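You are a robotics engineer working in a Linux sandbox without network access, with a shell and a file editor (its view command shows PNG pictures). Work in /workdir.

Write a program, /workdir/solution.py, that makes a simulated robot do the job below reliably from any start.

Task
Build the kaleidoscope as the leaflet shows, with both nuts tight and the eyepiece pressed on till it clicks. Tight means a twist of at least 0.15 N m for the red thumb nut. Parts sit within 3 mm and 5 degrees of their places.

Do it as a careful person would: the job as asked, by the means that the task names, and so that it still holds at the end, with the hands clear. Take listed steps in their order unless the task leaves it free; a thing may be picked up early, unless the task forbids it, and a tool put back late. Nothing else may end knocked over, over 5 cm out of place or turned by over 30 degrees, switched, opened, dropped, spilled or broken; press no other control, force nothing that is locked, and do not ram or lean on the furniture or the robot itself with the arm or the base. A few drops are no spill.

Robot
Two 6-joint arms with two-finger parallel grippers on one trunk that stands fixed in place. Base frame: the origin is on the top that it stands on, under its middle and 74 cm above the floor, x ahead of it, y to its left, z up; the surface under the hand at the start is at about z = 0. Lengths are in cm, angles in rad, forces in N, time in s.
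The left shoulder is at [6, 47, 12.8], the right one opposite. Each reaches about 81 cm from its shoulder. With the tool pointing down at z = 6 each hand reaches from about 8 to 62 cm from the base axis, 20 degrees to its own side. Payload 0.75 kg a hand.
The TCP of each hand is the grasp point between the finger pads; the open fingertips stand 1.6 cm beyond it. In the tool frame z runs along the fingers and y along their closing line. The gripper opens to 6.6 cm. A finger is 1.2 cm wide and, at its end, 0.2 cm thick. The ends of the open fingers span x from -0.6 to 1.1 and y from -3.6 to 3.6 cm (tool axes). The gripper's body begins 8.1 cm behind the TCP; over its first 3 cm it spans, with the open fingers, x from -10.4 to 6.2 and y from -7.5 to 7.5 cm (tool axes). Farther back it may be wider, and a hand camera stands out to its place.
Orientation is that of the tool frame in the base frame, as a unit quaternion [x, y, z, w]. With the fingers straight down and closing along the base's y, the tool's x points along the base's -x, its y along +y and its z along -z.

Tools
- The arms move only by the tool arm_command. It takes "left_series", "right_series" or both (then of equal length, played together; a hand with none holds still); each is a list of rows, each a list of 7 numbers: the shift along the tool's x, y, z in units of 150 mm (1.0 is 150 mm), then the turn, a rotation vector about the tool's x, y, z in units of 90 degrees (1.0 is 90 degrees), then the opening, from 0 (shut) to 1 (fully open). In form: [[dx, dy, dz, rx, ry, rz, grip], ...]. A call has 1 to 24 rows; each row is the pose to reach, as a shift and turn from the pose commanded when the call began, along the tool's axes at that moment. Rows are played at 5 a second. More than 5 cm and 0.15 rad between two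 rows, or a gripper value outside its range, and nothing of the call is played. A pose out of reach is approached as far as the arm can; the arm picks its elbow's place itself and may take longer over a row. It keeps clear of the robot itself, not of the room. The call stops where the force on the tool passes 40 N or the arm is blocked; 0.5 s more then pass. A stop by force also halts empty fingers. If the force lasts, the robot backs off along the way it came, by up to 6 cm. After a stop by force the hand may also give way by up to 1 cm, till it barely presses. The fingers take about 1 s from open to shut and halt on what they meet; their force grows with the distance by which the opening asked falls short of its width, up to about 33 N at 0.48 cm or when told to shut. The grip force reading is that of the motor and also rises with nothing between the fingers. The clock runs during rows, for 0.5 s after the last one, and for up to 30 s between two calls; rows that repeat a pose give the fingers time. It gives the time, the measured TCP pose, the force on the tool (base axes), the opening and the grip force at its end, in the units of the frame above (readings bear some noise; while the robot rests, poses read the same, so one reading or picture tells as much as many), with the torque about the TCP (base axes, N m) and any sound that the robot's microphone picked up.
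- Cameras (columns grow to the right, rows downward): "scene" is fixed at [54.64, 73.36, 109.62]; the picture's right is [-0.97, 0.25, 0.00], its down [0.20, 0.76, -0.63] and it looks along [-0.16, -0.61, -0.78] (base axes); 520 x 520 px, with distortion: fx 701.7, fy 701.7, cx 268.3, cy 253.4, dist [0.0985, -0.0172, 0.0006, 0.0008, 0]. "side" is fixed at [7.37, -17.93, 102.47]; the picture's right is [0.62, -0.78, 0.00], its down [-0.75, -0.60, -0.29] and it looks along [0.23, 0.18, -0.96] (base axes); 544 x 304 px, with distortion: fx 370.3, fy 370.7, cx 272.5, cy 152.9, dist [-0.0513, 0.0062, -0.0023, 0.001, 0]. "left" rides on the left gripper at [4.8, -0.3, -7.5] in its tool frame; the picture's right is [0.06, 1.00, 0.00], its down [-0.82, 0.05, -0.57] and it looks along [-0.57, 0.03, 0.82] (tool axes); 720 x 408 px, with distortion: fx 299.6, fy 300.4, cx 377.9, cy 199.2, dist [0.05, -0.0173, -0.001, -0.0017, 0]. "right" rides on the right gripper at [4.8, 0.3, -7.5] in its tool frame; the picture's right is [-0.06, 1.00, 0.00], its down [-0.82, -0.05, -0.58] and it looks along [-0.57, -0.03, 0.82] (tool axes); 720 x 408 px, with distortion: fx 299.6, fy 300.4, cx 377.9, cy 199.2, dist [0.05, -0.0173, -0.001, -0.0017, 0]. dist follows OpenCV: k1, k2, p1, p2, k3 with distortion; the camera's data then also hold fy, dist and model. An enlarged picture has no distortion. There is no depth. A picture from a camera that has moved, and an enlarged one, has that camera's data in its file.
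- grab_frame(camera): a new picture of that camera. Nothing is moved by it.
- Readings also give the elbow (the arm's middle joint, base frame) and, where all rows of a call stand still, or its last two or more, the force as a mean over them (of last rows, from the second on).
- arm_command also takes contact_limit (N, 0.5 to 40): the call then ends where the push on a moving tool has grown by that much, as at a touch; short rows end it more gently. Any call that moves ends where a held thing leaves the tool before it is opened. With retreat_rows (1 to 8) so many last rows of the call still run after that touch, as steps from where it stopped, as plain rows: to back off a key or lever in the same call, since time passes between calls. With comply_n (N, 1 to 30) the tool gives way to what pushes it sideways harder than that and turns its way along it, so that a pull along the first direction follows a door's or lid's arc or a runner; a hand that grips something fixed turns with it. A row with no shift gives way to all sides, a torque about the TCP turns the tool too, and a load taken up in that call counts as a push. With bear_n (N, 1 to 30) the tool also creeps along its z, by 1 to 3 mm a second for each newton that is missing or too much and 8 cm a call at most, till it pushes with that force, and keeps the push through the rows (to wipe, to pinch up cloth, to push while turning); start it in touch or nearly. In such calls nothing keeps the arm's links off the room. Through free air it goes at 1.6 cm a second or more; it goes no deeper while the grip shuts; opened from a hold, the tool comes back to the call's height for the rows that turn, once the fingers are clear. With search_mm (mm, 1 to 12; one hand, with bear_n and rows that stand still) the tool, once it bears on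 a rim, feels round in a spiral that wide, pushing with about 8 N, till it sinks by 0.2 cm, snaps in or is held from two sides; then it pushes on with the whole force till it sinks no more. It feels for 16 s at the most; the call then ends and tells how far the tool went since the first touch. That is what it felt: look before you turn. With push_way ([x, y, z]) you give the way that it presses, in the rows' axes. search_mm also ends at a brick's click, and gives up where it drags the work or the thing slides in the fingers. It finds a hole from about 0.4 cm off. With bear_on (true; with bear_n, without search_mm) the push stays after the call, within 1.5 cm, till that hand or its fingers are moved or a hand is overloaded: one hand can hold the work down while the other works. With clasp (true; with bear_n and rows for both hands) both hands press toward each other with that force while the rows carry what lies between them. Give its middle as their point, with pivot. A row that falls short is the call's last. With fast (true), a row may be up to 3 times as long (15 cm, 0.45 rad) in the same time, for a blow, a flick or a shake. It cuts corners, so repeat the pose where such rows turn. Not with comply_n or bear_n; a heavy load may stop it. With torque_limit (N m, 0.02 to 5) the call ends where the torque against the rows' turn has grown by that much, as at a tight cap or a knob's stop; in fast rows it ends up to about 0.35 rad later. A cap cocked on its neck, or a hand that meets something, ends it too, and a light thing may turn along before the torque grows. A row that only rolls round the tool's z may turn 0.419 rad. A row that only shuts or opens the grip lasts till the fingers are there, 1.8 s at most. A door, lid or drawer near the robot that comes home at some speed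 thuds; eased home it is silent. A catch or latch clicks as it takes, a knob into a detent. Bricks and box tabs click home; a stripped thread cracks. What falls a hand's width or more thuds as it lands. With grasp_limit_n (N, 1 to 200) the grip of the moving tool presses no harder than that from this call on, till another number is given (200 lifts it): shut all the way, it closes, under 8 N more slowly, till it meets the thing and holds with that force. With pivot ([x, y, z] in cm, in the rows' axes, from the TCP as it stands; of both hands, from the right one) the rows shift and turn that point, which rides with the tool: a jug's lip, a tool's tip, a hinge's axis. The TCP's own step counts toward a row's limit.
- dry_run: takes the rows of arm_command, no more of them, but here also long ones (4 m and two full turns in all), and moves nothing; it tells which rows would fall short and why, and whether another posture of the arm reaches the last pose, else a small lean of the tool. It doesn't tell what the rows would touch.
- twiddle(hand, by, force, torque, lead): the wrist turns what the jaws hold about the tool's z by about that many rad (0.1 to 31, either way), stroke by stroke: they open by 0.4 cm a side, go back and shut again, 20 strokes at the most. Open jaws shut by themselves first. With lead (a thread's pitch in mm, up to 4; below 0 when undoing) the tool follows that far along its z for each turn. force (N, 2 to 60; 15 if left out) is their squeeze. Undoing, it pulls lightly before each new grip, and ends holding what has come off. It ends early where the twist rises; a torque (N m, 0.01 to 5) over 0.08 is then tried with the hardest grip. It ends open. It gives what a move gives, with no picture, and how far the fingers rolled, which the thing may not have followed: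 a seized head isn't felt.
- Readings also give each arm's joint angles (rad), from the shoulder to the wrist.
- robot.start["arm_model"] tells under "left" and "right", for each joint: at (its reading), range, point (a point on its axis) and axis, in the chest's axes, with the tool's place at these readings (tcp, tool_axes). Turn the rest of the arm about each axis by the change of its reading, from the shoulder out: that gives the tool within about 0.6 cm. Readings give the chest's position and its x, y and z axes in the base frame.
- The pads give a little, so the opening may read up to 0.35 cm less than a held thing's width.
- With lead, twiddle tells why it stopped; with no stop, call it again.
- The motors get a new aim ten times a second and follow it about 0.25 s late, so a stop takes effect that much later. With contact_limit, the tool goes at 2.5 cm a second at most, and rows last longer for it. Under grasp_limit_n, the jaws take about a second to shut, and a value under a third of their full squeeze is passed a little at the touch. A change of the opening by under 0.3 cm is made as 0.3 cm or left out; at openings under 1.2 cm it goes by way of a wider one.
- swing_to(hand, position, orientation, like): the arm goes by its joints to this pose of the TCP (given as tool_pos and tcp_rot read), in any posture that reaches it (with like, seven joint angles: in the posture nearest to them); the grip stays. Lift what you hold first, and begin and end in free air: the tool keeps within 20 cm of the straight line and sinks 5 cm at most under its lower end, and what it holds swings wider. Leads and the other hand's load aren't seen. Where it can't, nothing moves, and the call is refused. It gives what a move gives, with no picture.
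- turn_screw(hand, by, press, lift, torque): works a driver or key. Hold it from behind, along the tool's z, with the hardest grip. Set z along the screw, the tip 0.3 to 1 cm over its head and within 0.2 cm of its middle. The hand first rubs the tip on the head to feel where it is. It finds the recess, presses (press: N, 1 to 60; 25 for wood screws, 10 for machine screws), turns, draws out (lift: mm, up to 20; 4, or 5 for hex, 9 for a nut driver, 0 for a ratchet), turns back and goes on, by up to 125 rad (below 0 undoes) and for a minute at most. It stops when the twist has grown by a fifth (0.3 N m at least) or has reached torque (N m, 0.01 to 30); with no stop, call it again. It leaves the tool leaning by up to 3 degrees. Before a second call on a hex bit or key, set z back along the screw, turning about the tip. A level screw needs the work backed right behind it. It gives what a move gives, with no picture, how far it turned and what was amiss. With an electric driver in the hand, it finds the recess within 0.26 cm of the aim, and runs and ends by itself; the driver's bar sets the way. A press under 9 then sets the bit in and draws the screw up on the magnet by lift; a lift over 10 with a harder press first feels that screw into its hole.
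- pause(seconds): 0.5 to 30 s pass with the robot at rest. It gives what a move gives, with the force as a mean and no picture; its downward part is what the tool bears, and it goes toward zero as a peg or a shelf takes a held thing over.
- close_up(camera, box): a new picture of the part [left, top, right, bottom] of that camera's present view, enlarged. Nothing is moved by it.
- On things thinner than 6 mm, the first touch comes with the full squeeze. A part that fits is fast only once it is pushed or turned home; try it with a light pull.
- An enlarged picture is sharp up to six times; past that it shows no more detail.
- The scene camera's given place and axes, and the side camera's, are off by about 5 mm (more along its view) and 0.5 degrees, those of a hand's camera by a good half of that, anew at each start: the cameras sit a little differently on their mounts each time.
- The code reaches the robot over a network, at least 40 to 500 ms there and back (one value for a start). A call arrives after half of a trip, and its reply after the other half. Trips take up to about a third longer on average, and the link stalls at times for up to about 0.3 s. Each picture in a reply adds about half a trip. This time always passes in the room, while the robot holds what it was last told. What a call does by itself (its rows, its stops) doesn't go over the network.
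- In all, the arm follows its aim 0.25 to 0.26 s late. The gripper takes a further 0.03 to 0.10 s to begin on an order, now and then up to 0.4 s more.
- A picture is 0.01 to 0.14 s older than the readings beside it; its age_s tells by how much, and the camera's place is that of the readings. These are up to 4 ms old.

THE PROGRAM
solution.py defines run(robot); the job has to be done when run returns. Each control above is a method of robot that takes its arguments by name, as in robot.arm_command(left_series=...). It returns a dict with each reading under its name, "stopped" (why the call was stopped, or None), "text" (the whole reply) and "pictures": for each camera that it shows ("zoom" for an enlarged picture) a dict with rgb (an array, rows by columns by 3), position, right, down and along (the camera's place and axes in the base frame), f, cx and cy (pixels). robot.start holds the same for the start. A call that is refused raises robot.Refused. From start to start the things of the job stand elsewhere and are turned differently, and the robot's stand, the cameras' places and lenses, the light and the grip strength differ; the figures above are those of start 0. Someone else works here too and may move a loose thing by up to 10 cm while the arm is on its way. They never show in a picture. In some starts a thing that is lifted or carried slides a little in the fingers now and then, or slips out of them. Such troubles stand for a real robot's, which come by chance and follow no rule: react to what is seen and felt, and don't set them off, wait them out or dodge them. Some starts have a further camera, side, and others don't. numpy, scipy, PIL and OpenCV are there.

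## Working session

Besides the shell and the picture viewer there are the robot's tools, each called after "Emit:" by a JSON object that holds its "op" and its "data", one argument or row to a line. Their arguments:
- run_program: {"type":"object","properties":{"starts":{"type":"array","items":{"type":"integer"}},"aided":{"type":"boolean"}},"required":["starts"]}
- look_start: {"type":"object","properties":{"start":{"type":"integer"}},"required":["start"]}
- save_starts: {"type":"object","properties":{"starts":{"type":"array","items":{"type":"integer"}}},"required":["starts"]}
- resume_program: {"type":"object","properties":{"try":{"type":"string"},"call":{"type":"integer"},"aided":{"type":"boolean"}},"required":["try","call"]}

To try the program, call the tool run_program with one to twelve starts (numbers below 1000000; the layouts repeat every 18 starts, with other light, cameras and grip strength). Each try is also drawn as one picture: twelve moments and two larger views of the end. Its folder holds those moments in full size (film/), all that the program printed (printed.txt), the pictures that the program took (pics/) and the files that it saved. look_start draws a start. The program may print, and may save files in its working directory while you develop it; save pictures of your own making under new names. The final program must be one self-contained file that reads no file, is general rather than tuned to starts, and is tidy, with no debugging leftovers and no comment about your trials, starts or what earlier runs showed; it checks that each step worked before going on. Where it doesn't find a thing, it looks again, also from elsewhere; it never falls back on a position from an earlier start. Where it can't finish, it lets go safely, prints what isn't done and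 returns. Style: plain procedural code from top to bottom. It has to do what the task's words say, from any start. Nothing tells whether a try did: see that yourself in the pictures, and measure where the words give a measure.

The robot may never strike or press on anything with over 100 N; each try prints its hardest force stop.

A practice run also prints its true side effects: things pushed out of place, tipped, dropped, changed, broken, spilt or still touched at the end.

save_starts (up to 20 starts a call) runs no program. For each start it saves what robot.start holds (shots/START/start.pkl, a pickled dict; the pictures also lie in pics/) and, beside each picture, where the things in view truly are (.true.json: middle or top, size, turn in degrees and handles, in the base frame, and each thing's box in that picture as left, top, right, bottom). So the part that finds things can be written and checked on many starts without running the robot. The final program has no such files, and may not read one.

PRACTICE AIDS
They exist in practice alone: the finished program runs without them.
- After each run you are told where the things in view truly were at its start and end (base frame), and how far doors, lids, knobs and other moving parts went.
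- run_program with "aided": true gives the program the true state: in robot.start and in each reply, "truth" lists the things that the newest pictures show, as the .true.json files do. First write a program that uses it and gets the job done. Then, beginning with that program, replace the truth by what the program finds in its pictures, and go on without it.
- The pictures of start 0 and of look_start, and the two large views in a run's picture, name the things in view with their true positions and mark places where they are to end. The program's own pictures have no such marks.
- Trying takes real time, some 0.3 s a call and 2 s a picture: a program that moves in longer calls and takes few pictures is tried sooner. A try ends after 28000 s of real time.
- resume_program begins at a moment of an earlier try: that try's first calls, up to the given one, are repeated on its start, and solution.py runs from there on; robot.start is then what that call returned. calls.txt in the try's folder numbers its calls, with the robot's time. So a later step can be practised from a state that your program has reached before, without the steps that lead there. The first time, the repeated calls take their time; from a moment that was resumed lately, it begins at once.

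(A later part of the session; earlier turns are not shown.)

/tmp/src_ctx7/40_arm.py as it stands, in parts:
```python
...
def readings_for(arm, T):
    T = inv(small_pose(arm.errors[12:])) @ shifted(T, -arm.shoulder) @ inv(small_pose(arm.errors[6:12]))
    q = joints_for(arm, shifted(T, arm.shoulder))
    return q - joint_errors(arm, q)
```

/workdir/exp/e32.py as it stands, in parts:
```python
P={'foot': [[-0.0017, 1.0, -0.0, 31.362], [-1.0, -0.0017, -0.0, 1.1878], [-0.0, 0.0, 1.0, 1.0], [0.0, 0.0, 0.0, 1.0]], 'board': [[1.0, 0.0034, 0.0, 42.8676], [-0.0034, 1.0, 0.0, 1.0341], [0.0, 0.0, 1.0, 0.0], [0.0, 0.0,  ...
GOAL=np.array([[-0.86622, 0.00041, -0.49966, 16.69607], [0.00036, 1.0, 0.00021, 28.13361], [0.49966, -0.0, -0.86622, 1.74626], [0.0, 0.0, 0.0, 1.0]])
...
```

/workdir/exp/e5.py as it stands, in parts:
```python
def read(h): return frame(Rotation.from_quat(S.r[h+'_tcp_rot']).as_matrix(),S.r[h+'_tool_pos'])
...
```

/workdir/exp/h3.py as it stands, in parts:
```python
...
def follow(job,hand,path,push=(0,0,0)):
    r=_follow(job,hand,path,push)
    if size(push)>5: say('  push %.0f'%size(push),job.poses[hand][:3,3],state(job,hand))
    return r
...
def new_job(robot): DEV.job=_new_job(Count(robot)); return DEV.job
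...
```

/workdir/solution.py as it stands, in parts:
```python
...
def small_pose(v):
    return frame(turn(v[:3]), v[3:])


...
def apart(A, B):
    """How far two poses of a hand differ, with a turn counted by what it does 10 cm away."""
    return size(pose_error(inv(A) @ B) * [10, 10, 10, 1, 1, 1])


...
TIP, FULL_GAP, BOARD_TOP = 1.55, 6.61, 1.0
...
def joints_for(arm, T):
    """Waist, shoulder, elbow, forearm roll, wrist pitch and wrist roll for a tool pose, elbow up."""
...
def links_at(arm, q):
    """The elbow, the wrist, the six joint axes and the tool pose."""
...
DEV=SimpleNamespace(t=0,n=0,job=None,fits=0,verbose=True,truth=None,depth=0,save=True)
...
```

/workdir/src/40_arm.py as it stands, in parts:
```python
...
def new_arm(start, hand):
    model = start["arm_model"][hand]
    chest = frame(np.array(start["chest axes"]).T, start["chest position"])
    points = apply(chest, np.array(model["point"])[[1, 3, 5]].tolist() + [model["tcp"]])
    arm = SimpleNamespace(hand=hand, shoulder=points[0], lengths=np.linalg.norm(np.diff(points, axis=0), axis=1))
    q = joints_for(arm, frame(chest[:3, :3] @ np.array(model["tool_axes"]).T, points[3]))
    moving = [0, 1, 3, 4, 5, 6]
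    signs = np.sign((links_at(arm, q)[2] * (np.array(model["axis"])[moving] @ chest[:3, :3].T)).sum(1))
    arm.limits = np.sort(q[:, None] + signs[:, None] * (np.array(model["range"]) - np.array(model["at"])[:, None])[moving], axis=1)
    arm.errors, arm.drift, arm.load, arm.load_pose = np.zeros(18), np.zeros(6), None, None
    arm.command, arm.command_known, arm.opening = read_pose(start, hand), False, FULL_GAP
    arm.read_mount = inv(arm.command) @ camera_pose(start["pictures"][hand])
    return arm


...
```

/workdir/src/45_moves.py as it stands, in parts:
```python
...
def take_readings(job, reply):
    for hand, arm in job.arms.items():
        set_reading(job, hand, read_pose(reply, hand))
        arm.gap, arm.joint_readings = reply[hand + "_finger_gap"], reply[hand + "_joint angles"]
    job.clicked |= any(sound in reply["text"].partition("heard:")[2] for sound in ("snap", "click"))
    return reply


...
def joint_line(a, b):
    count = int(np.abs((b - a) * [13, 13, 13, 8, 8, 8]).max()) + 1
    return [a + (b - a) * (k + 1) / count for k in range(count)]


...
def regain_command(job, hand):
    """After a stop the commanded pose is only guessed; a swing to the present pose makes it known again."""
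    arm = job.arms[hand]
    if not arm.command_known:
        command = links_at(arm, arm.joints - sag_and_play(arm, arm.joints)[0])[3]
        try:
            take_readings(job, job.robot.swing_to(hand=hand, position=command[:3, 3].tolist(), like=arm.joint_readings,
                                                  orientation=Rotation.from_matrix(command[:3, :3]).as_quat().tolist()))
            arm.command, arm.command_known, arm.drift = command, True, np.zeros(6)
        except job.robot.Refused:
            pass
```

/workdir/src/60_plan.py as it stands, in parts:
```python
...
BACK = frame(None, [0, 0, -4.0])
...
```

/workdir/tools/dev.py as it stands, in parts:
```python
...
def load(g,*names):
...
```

```bash
cd /workdir && cat exp/h3.py && cat tools/x.sh tools/ev.sh && ls runs | tail -20 && cat exp/e32.py
```

```text
# ======== dev harness
import pickle, time, os
np.set_printoptions(precision=2,suppress=True,linewidth=200)
TRUE={'spacer':'black spacer','mirror':'round mirror','blue wheel':'blue glass wheel','orange wheel':'orange glass wheel','arm':'wooden arm','tube':'brass tube','prism':'mirror prism','axle nut':'red thumb nut','post nut':'red thumb nut','eyepiece':'black eyepiece'}
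DEV=SimpleNamespace(t=0,n=0,job=None,fits=0,verbose=True,truth=None,depth=0,save=True)
class Count:
    def __init__(s,r): s.r=r; s.start=r.start; s.Refused=r.Refused; DEV.truth=r.start.get('truth')
    def __getattr__(s,k):
        f=getattr(s.r,k)
        def g(**kw):
            DEV.n+=1; r=f(**kw); DEV.last=r; DEV.t=r.get('t',DEV.t)
            if r.get('truth'): DEV.truth=r['truth']
            ex=[l for l in r['text'].split('\n') if l and not l.startswith(('left','right','chest','t:','truth','stops so far'))] if k not in('grab_frame','close_up') else []
            if ex: say('   !',k,ex)
            return r
        return g
def say(*a):
    with open('log.txt','a') as f: print('%4.0f #%d'%(DEV.t,DEV.n),' '*DEV.depth,*a,file=f)
def pack(v):
    v=SimpleNamespace(**{**vars(v),'blockers':[(SimpleNamespace(solids=s.solids,balls=s.balls),T) for s,T in v.blockers]})
    d=dict(v.__dict__); d['gain']=getattr(v,'gain',np.ones(3)); d['image']=cv2.imencode('.jpg',np.clip(v.image/d['gain']+.5,0,255).astype(np.uint8),[cv2.IMWRITE_JPEG_QUALITY,95,cv2.IMWRITE_JPEG_SAMPLING_FACTOR,cv2.IMWRITE_JPEG_SAMPLING_FACTOR_444])[1]
    return {k:x for k,x in d.items() if k in('image','f','centre','width','height','holder','mount','blockers','camera','gain')}
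def store(tag,**d):
    DEV.fits+=1
    if DEV.save: pickle.dump(d,open('d%03d_%s.pkl'%(DEV.fits,tag.replace(' ','_')),'wb'))
    return DEV.fits
def truth_now(job,name):
    for c in ('scene','side'):
        if c in job.mounts and DEV.truth:
            r=job.robot.grab_frame(camera=c); L=[t for t in r.get('truth',[]) if t['name']==TRUE.get(name,'kaleidoscope '+name)]
            if L:
                t=min(L,key=lambda t:size(np.array(t['centre'])-job.poses[name][:3,3]) if name in job.poses else 0); return t['centre'],t['yaw'],t['tilt'],t['foot_top_z']
def brief(x):
    if isinstance(x,dict) and 'text' in x: return 'stop' if x['stopped'] else 'ok'
    if isinstance(x,dict): return {k:round(float(v),2) for k,v in x.items()}
    if isinstance(x,SimpleNamespace) and hasattr(x,'hand'): return '%s lean %.0f cost %.1f open %.1f place %s'%(x.hand,np.arccos(np.clip(-x.grip[2,2],-1,1))/DEG,x.cost,x.opening,None if x.place is None else (x.place[:3,3],round(lean_of(x.place)/DEG)))
    if isinstance(x,list) and len(x)>6: return len(x)
    if isinstance(x,np.ndarray) and x.shape==(4,4): return x[:3,3]
    if isinstance(x,list) and x and not isinstance(x[0],str): return len(x)
    return x if not callable(x) else ''
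def trace(*names,only_false=False):
    for n in names:
        def w(f,n=n):
            def g(job,*a,**k):
                DEV.depth+=1; t=time.process_time()
                try: r=f(job,*a,**k)
                finally: DEV.depth-=1
                if not only_false or not r: say(n,*[brief(x) for x in a],'->',brief(r),'cpu %.1f'%(time.process_time()-t))
                return r
            return g
        if n in globals(): globals()[n]=w(globals()[n])
def state(job,h):
    r=DEV.last; return 'F %s T %s gap %s'%(r.get(h+'_contact_force'),r.get(h+'_ft_torque'),r.get(h+'_finger_gap'))
_adjust=adjust
def adjust(poses,shapes,sightings,ties,slack=.25):
    fit=_adjust(poses,shapes,sightings,ties,slack)
    if getattr(DEV,'insight',0) and not getattr(DEV,'inrel',0): DEV.fit=(poses,sightings,ties,fit); DEV.full=getattr(DEV,"full",0)+1
    return fit
_sight=sight
def sight(job,hand,names,*a,**k):
    before=dict(job.poses); DEV.full=0; DEV.insight=1; ok=_sight(job,hand,names,*a,**k); DEV.insight=0; poses,si,ties,fit=DEV.fit; m={n:match(fit,n)[0] for _,n in si}; V=list({id(v):v for v,_ in si}.values())
    n=store('sight_'+names[-1],views=[pack(v) for v in V],before=before,start=poses,after=fit.poses,names=list(m),ties=ties,matches=m)
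    o=[]
    for x in m:
        e=pose_error(inv(before[x])@fit.poses[x]); o.append('%s %.2f/%.0f mm%s deg%s'%(x,m[x],match(fit,x)[1],((fit.poses[x][:3,3]-before[x][:3,3])*10).round(1),(e[:3]/DEG).round(1)))
    say(' sight d%d'%n,hand,len(V),'ALT' if DEV.full>1 else '','' if ok else 'UNSEEN',' | '.join(o)); return ok
_glide=glide
def glide(job,hand,goal,stride=1.5,**k):
    r=_glide(job,hand,goal,stride,**k)
    if getattr(DEV,'trail',None) is not None: arm=job.arms[hand]; DEV.trail.append('mm%s dq%s drift%s %s'%(((job.poses[hand][:3,3]-goal[:3,3])*10).round(1),((arm.joints-readings_for(arm,goal))/DEG).round(1),(arm.drift/DEG).round(1),state(job,hand)))
    if stride==.8: L=job.arms[hand].load; say('  glide err mm',((job.poses[hand][:3,3]-goal[:3,3])*10).round(1),'over seat %.2f'%height_over_seat(job,L) if L else '',state(job,hand))
    return r
_settle=settle
def settle(job,hand,goal,*a,**k):
    n=DEV.n; DEV.trail=[]; r=_settle(job,hand,goal,*a,**k); say('  settle',r,DEV.n-n,((job.poses[hand][:3,3]-goal[:3,3])*10).round(1)); T=DEV.trail; DEV.trail=None
    if not r:
        for l in T: say('    trail',l)
        say('    trail q',job.arms[hand].joints,'d%d'%store('held',views=[pack(still_view(job,c,job.poses[hand][None,:3,3],8)) for c in job.mounts if in_view(job,c,job.poses[hand][:3,3])],poses=dict(job.poses),goal=goal))
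    return r
_roll=roll
def roll(job,hand,angle,*a,**k):
    t=DEV.t; q=job.arms[hand].joints[5]; p=job.poses[hand][:3,3]; r=_roll(job,hand,angle,*a,**k)
    if 0<angle<.1: say('  wring went %.1f'%((job.arms[hand].joints[5]-q)/DEG),state(job,hand),'nut',[t and t[1] for t in [truth_now(job,n) for n in ('axle nut' if 'arm' not in job.seats else 'post nut','foot')]])
    elif angle>0: say('  roll %.2f went %.2f in %.1fs'%(angle,job.arms[hand].joints[5]-q,DEV.t-t),((job.poses[hand][:3,3]-p)*10).round(1),state(job,hand))
    return r
_seated=is_seated
def is_seated(job,hand,name):
    r=_seated(job,hand,name); off=inv(seat_of(job,name))@job.poses[name] if name in job.poses else np.eye(4); say('is_seated',name,r,off[:3,3],'lean %.1f'%(lean_of(off)/DEG),'truth',truth_now(job,name),'foot',truth_now(job,'foot')); return r
_best_pose=best_pose
def best_pose(job,views,name,T):
    r=_best_pose(job,views,name,T); say('  best_pose',name,'%.2f'%r[1],middle_of(job,name,r[0]),'lean %.0f'%(lean_of(r[0])/DEG)); return r
_follow=follow
def follow(job,hand,path,push=(0,0,0)):
    r=_follow(job,hand,path,push)
    if size(push)>5: say('  push %.0f'%size(push),job.poses[hand][:3,3],state(job,hand))
    return r
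_lose=lose
def lose(job,name):
    say('LOSE',name,job.poses[name][:3,3],'truth',truth_now(job,name)); _lose(job,name)
_new_job=new_job
def new_job(robot): DEV.job=_new_job(Count(robot)); return DEV.job
_balance=balance
def balance(job,view,*a):
    _balance(job,view,*a); view.gain=FELT_LEVEL/job.greys.get(view.camera,np.full(3,FELT_LEVEL))
_look=look_round
def look_round(job,*a,**k):
    V=_look(job,*a,**k); say('look_round d%d'%store('round',views=[pack(v) for v in V],poses=dict(job.poses),seats=dict(job.seats),truth=job.robot.start.get('truth'),now=DEV.truth),len(V)); return V
trace('mount_part','plan_move','pick_up','put_down','insert','screw_down','calibrate_arms','search_for','set_aside','press_on','find_foot_again','find_station','find_fixture','do_step')
trace('travel',only_false=True)
def variant():
    for k in range(99):
        try: os.mkdir('/tmp/var/%d'%k); print('VARIANT',k); return k
        except FileExistsError: pass
_rel=best_relative
def best_relative(*a):
    DEV.inrel=1; r=_rel(*a); DEV.inrel=0; return r
_sits=sits_right
def sits_right(job,name,held=False):
    r=_sits(job,name,held)
    if held: off=inv(seat_of(job,name))@job.poses[name]; h=np.array([PARTS[name].hold_x,0,PARTS[name].holds[0]]); say('  held_in',name,r,apply(off,h)-h,'lean %.1f'%(lean_of(off)/DEG))
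    return r
trace('step_aside','way_as_held',only_false=True)
trace('wring')
#!/bin/bash
cd /workdir; cat src/*.py "$@" > solution.py; python3 -m py_compile solution.py && echo built $(wc -l < solution.py)
#!/bin/bash
# events of a run: failures, losses, stops, sounds
for d in /workdir/runs/$1*; do echo "== $(basename $d) $(tail -1 $d/printed.txt)"; grep -E "LOSE|-> False|-> None cpu.*plan|plan_move.*-> None|is_seated.*False|heard|stopped|search_for|set_aside|ALT" $d/log.txt | grep -v "torque grew\|sank and bears\|heard: snap\|plan_move [a-z ]* True" | sed 's/foot [0-9.]*\/[0-9]* mm[^|]*|//; s/ foot (\[.*//; s/ cpu.*//; s/  */ /g; s/the commanded pose is now the measured one//; s/arm_command//' | cut -c1-${3:-150} | head -${2:-12}; done
021_start4
021_start5
021_start8
021_start9
022_start13
022_start8
023_start13
023_start3
023_start8
024_start0
024_start1
024_start10
024_start12
024_start15
024_start16
024_start17
024_start6
024_start7
024_start9
025_start9

P={'foot': [[-0.0017, 1.0, -0.0, 31.362], [-1.0, -0.0017, -0.0, 1.1878], [-0.0, 0.0, 1.0, 1.0], [0.0, 0.0, 0.0, 1.0]], 'board': [[1.0, 0.0034, 0.0, 42.8676], [-0.0034, 1.0, 0.0, 1.0341], [0.0, 0.0, 1.0, 0.0], [0.0, 0.0, 0.0, 1.0]], 'leaflet': [[1.0, 0.0034, 0.0, 42.8676], [-0.0034, 1.0, 0.0, 1.0341], [0.0, 0.0, 1.0, 0.0], [0.0, 0.0, 0.0, 1.0]], 'orange wheel': [[1.0, 0.0001, 0.0033, 23.637], [-0.0001, 1.0, 0.0042, -26.7232], [-0.0033, -0.0042, 1.0, 1.1043], [0.0, 0.0, 0.0, 1.0]], 'blue wheel': [[0.0004, 1.0, 0.0013, 34.8789], [-1.0, 0.0004, 0.0031, 19.6454], [0.0031, -0.0013, 1.0, 1.1069], [0.0, 0.0, 0.0, 1.0]], 'arm': [[-0.0027, 1.0, 0.0021, 42.312], [-1.0, -0.0027, 0.0017, -11.8993], [0.0017, -0.0021, 1.0, 1.0347], [0.0, 0.0, 0.0, 1.0]], 'tube': [[1.0, -0.0001, -0.0005, 35.2691], [0.0001, 1.0, 0.0019, -21.1486],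 [0.0005, -0.0019, 1.0, 1.1562], [0.0, 0.0, 0.0, 1.0]], 'axle nut': [[-0.2369, 0.8881, -0.394, 16.991], [-0.9025, -0.3513, -0.249, -2.8718], [-0.3596, 0.2966, 0.8847, 0.5396], [0.0, 0.0, 0.0, 1.0]], 'post nut': [[-0.0019, 0.0072, -1.0, 17.2646], [-0.0, -1.0, -0.0072, 1.9224], [-1.0, -0.0, 0.0019, 1.3768], [0.0, 0.0, 0.0, 1.0]], 'eyepiece': [[-1.0, -0.002, 0.002, 41.5002], [0.0021, -1.0, 0.0025, 30.2713], [0.002, 0.0025, 1.0, 1.0524], [0.0, 0.0, 0.0, 1.0]], 'prism': [[1.0, 0.0032, 0.0011, 42.8219], [-0.0032, 1.0, 0.0006, 9.091], [-0.0011, -0.0006, 1.0, 1.0867], [0.0, 0.0, 0.0, 1.0]], 'spacer': [[-0.0005, 0.0002, 1.0, 14.7868], [0.0, -1.0, 0.0002, 28.1195], [1.0, 0.0, 0.0005, 0.9921], [0.0, 0.0, 0.0, 1.0]], 'mirror': [[-1.0, -0.002, 0.0011, 19.3638], [0.002, -1.0, 0.0023, 11.8737], [0.0011, 0.0023, 1.0, 1.1192], [0.0, 0.0, 0.0, 1.0]]}
GOAL=np.array([[-0.86622, 0.00041, -0.49966, 16.69607], [0.00036, 1.0, 0.00021, 28.13361], [0.49966, -0.0, -0.86622, 1.74626], [0.0, 0.0, 0.0, 1.0]])
def run(robot):
    job=new_job(robot); clear_the_view(job,0)
    job.poses.update({n:np.array(T) for n,T in P.items()})
    stand_by(job)
    global play
    _play=play
    def play(job,hand,steps,**o):
        arm=job.arms[hand]
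        rows = [[*(step[3:] / 15).tolist(), *(step[:3] / (np.pi / 2)).tolist(), arm.opening / FULL_GAP] for step in steps]
        d=robot.dry_run(**{hand+'_series':rows}); print('DRY',{k:v for k,v in d.items() if k!='pictures'})
        print('joints',np.array([joints_for(arm,arm.command@small_pose(s)) for s in steps]))
        r=_play(job,hand,steps,**o); print('TEXT',[l for l in r['text'].split('\n') if not l.startswith(('right_','chest','truth'))],r['stopped'],'apart',apart(arm.command,links_at(arm,arm.joints)[3])); return r
    job.arms['left'].opening=3.5
    print(travel(job,'left',GOAL@BACK))
    r=robot.arm_command(left_series=[[0,0,-.1,0,0,0,.5]]*2); print(r['left_tool_pos'],r['left_joint angles'])
```

```bash
cd /workdir && ls runs/024_start9 | head -30; sed -n 178,195p runs/024_start9/calls.txt | cut -c1-300
```

```text
calls.txt
d001_round.pkl
d002_round.pkl
d003_round.pkl
d004_round.pkl
d005_round.pkl
d006_round.pkl
d007_round.pkl
d008_round.pkl
d009_round.pkl
d010_round.pkl
d011_round.pkl
d012_round.pkl
d013_sight_spacer.pkl
d014_held.pkl
d015_round.pkl
d016_round.pkl
d017_round.pkl
d018_round.pkl
d019_round.pkl
d020_round.pkl
d021_round.pkl
d022_round.pkl
d023_round.pkl
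d024_round.pkl
d025_round.pkl
d026_round.pkl
d027_round.pkl
d028_round.pkl
d029_round.pkl
178 403.7 s close_up
179 408.8 s arm_command
180 412.1 s arm_command
181 412.4 s close_up
182 414.6 s arm_command
183 417.5 s arm_command
184 420.4 s arm_command
185 423.6 s arm_command
186 428.8 s arm_command
187 429.2 s close_up
188 434.3 s arm_command
189 435.5 s arm_command
190 435.9 s close_up
191 436.4 s close_up
192 437.0 s close_up
193 437.6 s close_up
194 440.1 s arm_command
195 442.9 s arm_command
```

```bash
cd /workdir && ls runs/024_start9 | grep -v pkl; ls runs/024_start9/pics | sed -n 1,400p | tail -n +100 | head -60 | tr '\n' ' '; grep -n "#1[78][0-9] " runs/024_start9/log.txt | cut -c1-260
```

```text
calls.txt
film
film.png
log.txt
pics
printed.txt
solution.py
124_zoom.png 126_zoom.json 126_zoom.png 130_zoom.json 130_zoom.png 133_zoom.json 133_zoom.png 134_zoom.json 134_zoom.png 136_zoom.json 136_zoom.png 137_zoom.json 137_zoom.png 140_zoom.json 140_zoom.png 146_zoom.json 146_zoom.png 150_zoom.json 150_zoom.png 151_zoom.json 151_zoom.png 152_zoom.json 152_zoom.png 153_zoom.json 153_zoom.png 157_zoom.json 157_zoom.png 161_zoom.json 161_zoom.png 164_zoom.json 164_zoom.png 165_zoom.json 165_zoom.png 166_zoom.json 166_zoom.png 168_zoom.json 168_zoom.png 172_zoom.json 172_zoom.png 174_zoom.json 174_zoom.png 175_zoom.json 175_zoom.png 176_zoom.json 176_zoom.png 177_zoom.json 177_zoom.png 179_zoom.json 179_zoom.png 183_zoom.json 183_zoom.png 185_zoom.json 185_zoom.png 186_zoom.json 186_zoom.png 187_zoom.json 187_zoom.png 190_zoom.json 190_zoom.png 193_zoom.json 25: 389 #170  look_round d11 5
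26: 389 #170    best_pose mirror 0.47 [21.71 49.06  1.01] lean 92
27: 418 #183  look_round d12 6
28: 418 #183    best_pose mirror 0.80 [19.36 11.88  2.07] lean 0
29: 424 #185    plan_move spacer -> left lean 60 cost 3.6 open 3.5 place None cpu 0.3
30: 429 #187      sight d13 left 1   spacer 0.89/2 mm[0.1 0.1 0. ] deg[-0. -0. -0.]
31: 436 #189       settle False 2 [  67.4 -101.    28.9]
32: 436 #189         trail mm[  67.4 -101.    28.9] dq[  2.5   8.  -17.4 -15.1   1.8 -42.7] drift[0. 0. 0. 0. 0. 0.] F [3.3, -1.7, -2.3] T [0.02, -0.03, -0.02] gap 3.5
```

```bash
cd /workdir && tools/ev.sh 024 10 170
```

```text
== 024_start0 The kaleidoscope is built.
1029 #597 pick_up prism right lean 45 cost 2.6 open 4.6 place None -> False
1041 #602 pick_up prism right lean 30 cost 2.8 open 4.6 place None -> False
== 024_start1 The kaleidoscope is built.
 892 #474 sight d48 right 2 ALT post nut 0.82/28 mm[ 0.5 0. -1.1] deg[0.3 0.5 0.1]
== 024_start10 The kaleidoscope is built.
 347 #168 LOSE spacer [39.16 12.59 1.02] truth ([37.5, 14.5, 1.9], -151.0, 0, [1.0, 2.8])
 347 #168 pick_up spacer left lean 15 cost 2.2 open 3.5 place None -> False
 397 #194 search_for spacer -> True
== 024_start12 The kaleidoscope is built.
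 535 #284 LOSE orange wheel [ 16.54 -23.32 0.85] truth ([10.8, -16.1, 1.0], -133.0, 0, [0.0, 2.0])
 535 #284 pick_up orange wheel right lean 0 cost 2.7 open 3.7 place None -> False
 582 #309 search_for orange wheel -> True
1179 #675 sight d70 left 3 ALT arm 0.82/84 mm[ 0.2 -0. -0.1] deg[-0.2 0.1 0. ] | tube 0.84/90 mm[-0.5 0.2 0.6] deg[1.6 1. 0. ] | prism 0.56/40 mm[-2.8 3.6 2.4] deg[-0. -2
== 024_start15 The kaleidoscope is built.
== 024_start16 The kaleidoscope is built.
== 024_start17 The kaleidoscope is built.
== 024_start6 The kaleidoscope is built.
== 024_start7 The kaleidoscope is built.
 416 #213 sight d18 left 3 ALT mirror 0.74/54 mm[-9.5 10.5 4.5] deg[13.7 49.4 -1.8]
 416 #213 insert left mirror -> False
 434 #221 set_aside left mirror -> None
 458 #229 pick_up mirror right lean 0 cost 1.9 open 5.5 place None -> False
1099 #638 !  ['stopped in row 6 (right hand): the held thing left the tool; ']
1101 #641 LOSE tube [ 50.03 -41.25 5.85] truth ([50.1, -46.4, 2.1], 2.0, 93, [-1.3, 5.5])
1101 #641 pick_up tube right lean 60 cost 2.9 open 5.3 place None -> False
1159 #668 search_for tube -> True
1251 #720 LOSE prism [47.44 3.78 1.06] truth ([47.3, 3.9, 6.9], -90.0, 0, [1.0, 12.8])
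1251 #720 pick_up prism right lean 30 cost 2.3 open 4.6 place None -> False
== 024_start9 Not done: spacer, mirror, blue wheel, orange wheel, axle nut, arm, post nut, tube, prism, eyepiece.
 443 #196 LOSE spacer [14.8 28.13 0.99] truth ([15.3, 27.9, 0.9], 90.0, 90, [-0.2, 2.0])
 443 #196 pick_up spacer left lean 60 cost 3.6 open 3.5 place None -> False
 467 #208 !  ['stopped in row 12 (left hand): the force on the tool passed its limit at 43 N (the readings are from after the stop); ']
 467 #208 travel left [10.59 16.69 20.5 ] 2.5 -> False
 468 #209 travel left [27.93 36.55 20.28] 2.5 -> False
 468 #209 travel left [26.05 30.29 26.68] -> False
 468 #209 travel left [26.05 30.29 26.68] -> False
 468 #212 travel left [13.4 25.45 17.84] 2.5 -> False
 468 #212 travel left [27.12 38.35 18.86] 2.5 -> False
 468 #212 travel left [26.05 30.29 26.68] -> False
```

```bash
cd /workdir && cat > /tmp/hook.py <<'EOF'

_play0=play
def play(job,hand,steps,**o):
    arm=job.arms[hand]
    if DEV.n<183: return _play0(job,hand,steps,**o)
    rows = [[*(step[3:] / 15).tolist(), *(step[:3] / (np.pi / 2)).tolist(), arm.opening / FULL_GAP] for step in steps]
    print('CALL',DEV.n+1,hand,'before apart %.2f'%apart(arm.command,links_at(arm,arm.joints)[3]))
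    if len(steps)>8:
        d=job.robot.r.dry_run(**{hand+'_series':rows}); print('DRY',d['text'])
    if DEV.n==185: print(np.array([np.r_[joints_for(arm,arm.command@small_pose(s)),(arm.command@small_pose(s))[:3,3]] for s in steps]))
    r=_play0(job,hand,steps,**o); print('TEXT',[l for l in r['text'].split('\n') if not l.startswith(('right_','left_','chest','truth'))],r['stopped'],'apart',apart(arm.command,links_at(arm,arm.joints)[3]),arm.joints)
    if DEV.n>=186: raise SystemExit
    return r
_run0=run
def run(robot):
    try: _run0(robot)
    except SystemExit: pass
EOF
cat runs/024_start9/solution.py /tmp/hook.py > solution.py && python3 -m py_compile solution.py && echo ok
```

```text
ok
```

Emit:
{"op": "run_program", "data": {
  "starts": [9],
  "aided": true
}}

```text
start 9: the program ran to its end; ended at 418 s after 186 calls; force stops 0; side effects: scope spacer is still touched; picture: runs/026_start9/film.png
truly, at the start (base frame, cm): kaleidoscope foot middle [31.0, 1.0, 6.8], turned -90.0 degrees; round mirror middle [19.0, 11.7, 2.0], turned -163.0 degrees; black spacer middle [15.3, 27.9, 0.9], turned 90.0 degrees; blue glass wheel middle [34.5, 19.5, 2.0], turned -172.0 degrees; orange glass wheel middle [23.4, -26.9, 2.0], turned -77.0 degrees; wooden arm middle [42.0, -12.0, 1.7], turned -90.0 degrees; brass tube middle [35.0, -21.3, 6.4], turned -59.0 degrees; mirror prism middle [42.5, 9.0, 6.9], turned -90.0 degrees; red thumb nut middle [16.0, 1.7, 1.2], turned 91.0 degrees; red thumb nut middle [16.3, -3.3, 1.2], turned -112.0 degrees; black eyepiece middle [41.1, 30.1, 2.2], turned -147.0 degrees; kaleidoscope board middle [42.5, 1.0, 1.6], turned -90.0 degrees; kaleidoscope leaflet middle [57.2, 1.0, 14.3], turned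 -90.0 degrees; blue glass block middle [30.8, 37.7, 1.1], turned -100.0 degrees; white glass block middle [39.8, 38.3, 1.1], turned -105.0 degrees; blue glass block middle [22.5, 37.8, 1.1], turned 75.0 degrees
truly, at the end (base frame, cm): kaleidoscope foot middle [31.0, 1.0, 6.8], turned -90.0 degrees; round mirror middle [19.0, 11.7, 2.0], turned -163.0 degrees; black spacer middle [31.0, 5.1, 7.4], turned 120.0 degrees; blue glass wheel middle [34.5, 19.5, 2.0], turned -172.0 degrees; orange glass wheel middle [23.4, -26.9, 2.0], turned -77.0 degrees; wooden arm middle [42.0, -12.0, 1.7], turned -90.0 degrees; brass tube middle [35.0, -21.3, 6.4], turned -59.0 degrees; mirror prism middle [42.5, 9.0, 6.9], turned -90.0 degrees; red thumb nut middle [16.0, 1.7, 1.2], turned 91.0 degrees; red thumb nut middle [16.3, -3.3, 1.2], turned -112.0 degrees; black eyepiece middle [41.1, 30.1, 2.2], turned -147.0 degrees; kaleidoscope board middle [42.5, 1.0, 1.6], turned -90.0 degrees; kaleidoscope leaflet middle [57.2, 1.0, 14.3], turned -90.0 degrees; blue glass block middle [30.8, 37.7, 1.1], turned -100.0 degrees; blue glass block middle [22.5, 37.8, 1.1], turned 75.0 degrees; white glass block middle [39.8, 38.3, 1.1], turned -105.0 degrees
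CALL 184 left before apart 0.39
TEXT ['t: 414.8', "left joints allow a turn about the tool's z of: [5.061, -0.873]"] None apart 0.4170343595021632 [-1.38  0.73  1.33  1.    1.41 -2.03]
CALL 185 left before apart 0.42
TEXT ['t: 416.5', "left joints allow a turn about the tool's z of: [5.061, -0.873]"] None apart 0.5007064974191378 [-1.38  0.75  1.35  1.    1.39 -2.06]
CALL 186 left before apart 0.50
[[-1.38  0.75  1.35  1.01  1.39 -2.06 30.81  6.41  9.32]
 [-1.38  0.76  1.35  1.01  1.38 -2.08 30.87  6.45  8.63]
 [-1.38  0.77  1.36  1.02  1.38 -2.1  30.93  6.5   7.93]
 [-1.38  0.77  1.36  1.02  1.38 -2.1  30.93  6.5   7.93]]
TEXT ['t: 418.1', "left joints allow a turn about the tool's z of: [5.061, -0.873]"] None apart 0.4697513857448586 [-1.38  0.78  1.36  1.01  1.38 -2.09]
```

```bash
cd /workdir && cat > solution.py <<'EOF'
def run(robot):
    print([l for l in robot.start["text"].split("\n") if not l.startswith(("right_", "chest", "truth"))], robot.start["stopped"])
    r = robot.arm_command(left_series=[[0, 0, 0, 0, 0, 0, 0.53]] * 3)
    print([l for l in r["text"].split("\n") if not l.startswith(("right_", "chest", "truth"))], r["stopped"])
EOF
echo ok
```

```text
ok
```

Emit:
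{"op": "resume_program", "data": {
  "try": "024_start9",
  "call": 186
}}

```text
start 9: the program ran to its end; ended at 430 s after 1 calls; force stops 0; side effects: none; picture: runs/027_start9/film.png
truly, at the start (base frame, cm): kaleidoscope foot middle [31.0, 1.0, 6.8], turned -90.0 degrees; round mirror middle [19.0, 11.7, 2.0], turned -163.0 degrees; black spacer middle [15.3, 27.9, 0.9], turned 90.0 degrees; blue glass wheel middle [34.5, 19.5, 2.0], turned -172.0 degrees; orange glass wheel middle [23.4, -26.9, 2.0], turned -77.0 degrees; wooden arm middle [42.0, -12.0, 1.7], turned -90.0 degrees; brass tube middle [35.0, -21.3, 6.4], turned -59.0 degrees; mirror prism middle [42.5, 9.0, 6.9], turned -90.0 degrees; red thumb nut middle [16.0, 1.7, 1.2], turned 91.0 degrees; red thumb nut middle [16.3, -3.3, 1.2], turned -112.0 degrees; black eyepiece middle [41.1, 30.1, 2.2], turned -147.0 degrees; kaleidoscope board middle [42.5, 1.0, 1.6], turned -90.0 degrees; kaleidoscope leaflet middle [57.2, 1.0, 14.3], turned -90.0 degrees; blue glass block middle [30.8, 37.7, 1.1], turned -100.0 degrees; white glass block middle [39.8, 38.3, 1.1], turned -105.0 degrees; blue glass block middle [22.5, 37.8, 1.1], turned 75.0 degrees
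truly, at the end (base frame, cm): kaleidoscope foot middle [31.0, 1.0, 6.8], turned -90.0 degrees; round mirror middle [19.0, 11.7, 2.0], turned -163.0 degrees; black spacer middle [15.3, 27.9, 0.9], turned 90.0 degrees; blue glass wheel middle [34.5, 19.5, 2.0], turned -172.0 degrees; orange glass wheel middle [23.4, -26.9, 2.0], turned -77.0 degrees; wooden arm middle [42.0, -12.0, 1.7], turned -90.0 degrees; brass tube middle [35.0, -21.3, 6.4], turned -59.0 degrees; mirror prism middle [42.5, 9.0, 6.9], turned -90.0 degrees; red thumb nut middle [16.0, 1.7, 1.2], turned 91.0 degrees; red thumb nut middle [16.3, -3.3, 1.2], turned -112.0 degrees; black eyepiece middle [41.1, 30.1, 2.2], turned -147.0 degrees; blue glass block middle [22.5, 37.8, 1.1], turned 75.0 degrees; blue glass block middle [30.8, 37.7, 1.1], turned -100.0 degrees; white glass block middle [39.8, 38.3, 1.1], turned -105.0 degrees; kaleidoscope board middle [42.5, 1.0, 1.6], turned -90.0 degrees; blue glass block middle [30.6, 48.5, 1.1], turned -30.0 degrees
['t: 428.8', 'left_tool_pos: [25.31, 19.0, 8.76]', 'left_tcp_rot: [-0.431, 0.839, -0.054, -0.327]', 'left_contact_force: [-0.3, -0.3, 1.5]', 'left_ft_torque: [0.06, 0.09, -0.06]', 'left_finger_gap: 3.5', 'left_gripper_force: 0.1', 'left_joint angles: [0.611, 0.175, 0.0, 1.997, 0.667, 1.29, 1.26]', 'left_elbow: [15.11, 40.6, 41.28]', "left joints allow a turn about the tool's z of: [4.189, -1.745]"] None
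['t: 430.2', 'left_tool_pos: [25.3, 19.0, 8.73]', 'left_tcp_rot: [-0.431, 0.839, -0.054, -0.327]', 'left_contact_force: [-0.3, -0.1, 1.6]', 'left_mean force: [0.47, -0.02, 2.04]', 'left_ft_torque: [0.05, 0.08, -0.06]', 'left_finger_gap: 3.5', 'left_gripper_force: 0.1', 'left_joint angles: [0.611, 0.175, 0.0, 1.998, 0.667, 1.29, 1.26]', 'left_elbow: [15.11, 40.6, 41.28]', "left joints allow a turn about the tool's z of: [4.189, -1.745]"] None
```

```bash
cd /workdir && cat > /tmp/mk.py <<'EOF'
import pickle,numpy as np,glob
s=pickle.load(open('shots/9/start.pkl','rb'))
keep={k:s[k] for k in s if k.startswith(('left','right','chest','arm_model'))}
keep['pictures']={c:{k:(np.array(v).tolist()) for k,v in p.items() if k in('position','right','down','along')} for c,p in s['pictures'].items()}
keep['text']=''
import json
txt=json.dumps(keep,default=lambda x:np.array(x).tolist())
e=open('exp/e32.py').read()
head=e[:e.index('def run')]
open('exp/e33.py','w').write(head+'S0='+txt+'''
def run(robot):
    real=robot.start
    class R:
        start=S0; Refused=robot.Refused
        def __getattr__(s,k): return getattr(robot,k)
    job=new_job(R()); take_readings(job,real)
    job.poses.update({n:np.array(T) for n,T in P.items()})
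    arm=job.arms['left']; arm.opening=3.5
    print('at',job.poses['left'][:3,3],arm.joints)
    regain_command(job,'left')
    global play
    _play=play
    def play(job,hand,steps,**o):
        rows = [[*(step[3:] / 15).tolist(), *(step[:3] / (np.pi / 2)).tolist(), arm.opening / FULL_GAP] for step in steps]
        d=robot.dry_run(**{hand+'_series':rows}); print('DRY',d['text'])
        print(np.array([np.r_[joints_for(arm,arm.command@small_pose(s)),(arm.command@small_pose(s))[:3,3]] for s in steps])[::2])
        r=_play(job,hand,steps,**o); print('TEXT',[l for l in r['text'].split('\\n') if not l.startswith(('right_','left_','chest','truth'))],r['stopped'],'apart',apart(arm.command,links_at(arm,arm.joints)[3]),job.poses['left'][:3,3]); return r
    follow(job,'left',joint_line(arm.joints,readings_for(arm,GOAL@BACK)))
''')
EOF
./py /tmp/mk.py && tools/x.sh exp/h3.py exp/e33.py
```

```text
built 2076
```

Emit:
{"op": "resume_program", "data": {
  "try": "024_start9",
  "call": 185
}}

```text
start 9: the program crashed; ended at 424 s after 0 calls; force stops 0; side effects: none; picture: runs/028_start9/film.png
truly, at the start (base frame, cm): kaleidoscope foot middle [31.0, 1.0, 6.8], turned -90.0 degrees; round mirror middle [19.0, 11.7, 2.0], turned -163.0 degrees; black spacer middle [15.3, 27.9, 0.9], turned 90.0 degrees; blue glass wheel middle [34.5, 19.5, 2.0], turned -172.0 degrees; orange glass wheel middle [23.4, -26.9, 2.0], turned -77.0 degrees; wooden arm middle [42.0, -12.0, 1.7], turned -90.0 degrees; brass tube middle [35.0, -21.3, 6.4], turned -59.0 degrees; mirror prism middle [42.5, 9.0, 6.9], turned -90.0 degrees; red thumb nut middle [16.0, 1.7, 1.2], turned 91.0 degrees; red thumb nut middle [16.3, -3.3, 1.2], turned -112.0 degrees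; black eyepiece middle [41.1, 30.1, 2.2], turned -147.0 degrees; kaleidoscope board middle [42.5, 1.0, 1.6], turned -90.0 degrees; kaleidoscope leaflet middle [57.2, 1.0, 14.3], turned -90.0 degrees; blue glass block middle [30.8, 37.7, 1.1], turned -100.0 degrees; white glass block middle [39.8, 38.3, 1.1], turned -105.0 degrees; blue glass block middle [22.5, 37.8, 1.1], turned 75.0 degrees
truly, at the end (base frame, cm): kaleidoscope foot middle [31.0, 1.0, 6.8], turned -90.0 degrees; round mirror middle [19.0, 11.7, 2.0], turned -163.0 degrees; black spacer middle [15.3, 27.9, 0.9], turned 90.0 degrees; blue glass wheel middle [34.5, 19.5, 2.0], turned -172.0 degrees; orange glass wheel middle [23.4, -26.9, 2.0], turned -77.0 degrees; wooden arm middle [42.0, -12.0, 1.7], turned -90.0 degrees; brass tube middle [35.0, -21.3, 6.4], turned -59.0 degrees; mirror prism middle [42.5, 9.0, 6.9], turned -90.0 degrees; red thumb nut middle [16.0, 1.7, 1.2], turned 91.0 degrees; red thumb nut middle [16.3, -3.3, 1.2], turned -112.0 degrees; black eyepiece middle [41.1, 30.1, 2.2], turned -147.0 degrees; blue glass block middle [30.8, 37.7, 1.1], turned -100.0 degrees; white glass block middle [39.8, 38.3, 1.1], turned -105.0 degrees; blue glass block middle [22.5, 37.8, 1.1], turned 75.0 degrees; blue glass block middle [30.6, 48.5, 1.1], turned -30.0 degrees; blue glass block middle [38.9, 48.2, 1.1], turned -80.0 degrees
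2, 26.02], [27.79, -18.49, 28.86], [33.79, -10.62, 30.28], [33.68, -10.75, 19.81]], "axis": [[0.0, 0.0, 1.0], [-0.7946, 0.6071, 0.0], [0.0, 0.0, 0.0], [-0.7946, 0.6071, 0.0], [0.601, 0.7866, 0.1421], [-0.7947, 0.607, 0.0011], [-0.0106, -0.012, -0.9999]], "slides": [false, false, false, false, false, false, false], "tcp": [33.59, -10.86, 10.31], "tool_axes": [[-0.9999, -0.0034, 0.0098], [-0.0035, 0.9999, -0.0119], [-0.0098, -0.012, -0.9999]]}}, "pictures": {"scene": {"position": [6.71, 22.47, 101.43], "right": [-0.7367, -0.6762, 0.0], "down": [-0.664, 0.7235, -0.1888], "along": [0.1277, -0.1391, -0.982]}, "right": {"position": [28.94, -10.43, 30.68], "right": [0.0579, 0.9983, -0.0137], "down": [0.8222, -0.04, 0.5677], "along": [0.5662, -0.0441, -0.8232]}, "left": {"position": [27.52, 13.89, 30.82], "right": [-0.053, 0.9985, 0.0125], "down": [0.8223, 0.0366, 0.5678], "along": [0.5666, 0.0403, -0.823]}, "side": {"position": [-45.48, -72.11, 92.22], "right": [0.7757, -0.6312, 0.0], "down": [-0.3977, -0.4888, -0.7764], "along": [0.4901, 0.6023, -0.6302]}}, "text": ""}
                                                                                                                                                                                                                                                                                                                                                                                                                                                                                                                                                                                                                                                                                                                                                                                                                                                                                                                                                                                                                                                                                                                                                                                                                                                                                                                                                                        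                               ^^^^^
NameError: name 'false' is not defined. Did you mean: 'False'?
```

```bash
cd /workdir && sed -i 's/^S0=/false=False;true=True;null=None\nS0=/' exp/e33.py && tools/x.sh exp/h3.py exp/e33.py
```

```text
built 2077
```

Emit:
{"op": "resume_program", "data": {
  "try": "024_start9",
  "call": 185
}}

```text
start 9: the program ran to its end; ended at 429 s after 3 calls; force stops 0; side effects: none; picture: runs/029_start9/film.png
truly, at the start (base frame, cm): kaleidoscope foot middle [31.0, 1.0, 6.8], turned -90.0 degrees; round mirror middle [19.0, 11.7, 2.0], turned -163.0 degrees; black spacer middle [15.3, 27.9, 0.9], turned 90.0 degrees; blue glass wheel middle [34.5, 19.5, 2.0], turned -172.0 degrees; orange glass wheel middle [23.4, -26.9, 2.0], turned -77.0 degrees; wooden arm middle [42.0, -12.0, 1.7], turned -90.0 degrees; brass tube middle [35.0, -21.3, 6.4], turned -59.0 degrees; mirror prism middle [42.5, 9.0, 6.9], turned -90.0 degrees; red thumb nut middle [16.0, 1.7, 1.2], turned 91.0 degrees; red thumb nut middle [16.3, -3.3, 1.2], turned -112.0 degrees; black eyepiece middle [41.1, 30.1, 2.2], turned -147.0 degrees; kaleidoscope board middle [42.5, 1.0, 1.6], turned -90.0 degrees; kaleidoscope leaflet middle [57.2, 1.0, 14.3], turned -90.0 degrees; blue glass block middle [30.8, 37.7, 1.1], turned -100.0 degrees; white glass block middle [39.8, 38.3, 1.1], turned -105.0 degrees; blue glass block middle [22.5, 37.8, 1.1], turned 75.0 degrees
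truly, at the end (base frame, cm): kaleidoscope foot middle [31.0, 1.0, 6.8], turned -90.0 degrees; round mirror middle [19.0, 11.7, 2.0], turned -163.0 degrees; black spacer middle [9.8, 25.5, 0.9], turned -29.0 degrees; blue glass wheel middle [34.5, 19.5, 2.0], turned -172.0 degrees; orange glass wheel middle [23.4, -26.9, 2.0], turned -77.0 degrees; wooden arm middle [42.0, -12.0, 1.7], turned -90.0 degrees; brass tube middle [35.0, -21.3, 6.4], turned -59.0 degrees; mirror prism middle [42.5, 9.0, 6.9], turned -90.0 degrees; red thumb nut middle [16.0, 1.7, 1.2], turned 91.0 degrees; red thumb nut middle [16.3, -3.3, 1.2], turned -112.0 degrees; black eyepiece middle [41.1, 30.1, 2.2], turned -147.0 degrees; blue glass block middle [22.5, 37.8, 1.1], turned 75.0 degrees; blue glass block middle [30.8, 37.7, 1.1], turned -100.0 degrees; green glass block middle [22.2, 49.3, 1.1], turned -15.0 degrees; white glass block middle [39.8, 38.3, 1.1], turned -105.0 degrees; blue glass block middle [30.6, 48.5, 1.1], turned -30.0 degrees
at [33.38 24.08 28.3 ] [-0.66  0.08  1.33 -0.07  1.54 -0.07]
DRY every row is in reach
[[-0.66  0.07  1.33 -0.07  1.53 -0.07 33.42 23.82 28.97]
 [-0.67  0.1   1.47 -0.13  1.48 -0.16 31.77 23.44 23.32]
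 [-0.68  0.14  1.62 -0.18  1.43 -0.25 29.39 23.69 18.01]
 [-0.68  0.17  1.76 -0.24  1.38 -0.34 26.37 24.54 13.19]
 [-0.69  0.2   1.91 -0.29  1.33 -0.43 22.83 25.94  8.99]
 [-0.7   0.23  2.06 -0.34  1.28 -0.52 18.86 27.83  5.51]]
TEXT ['t: 428.4', "left joints allow a turn about the tool's z of: [3.491, -2.443]"] None apart 0.13265536807803158 [18.65 28.08  5.3 ]
```

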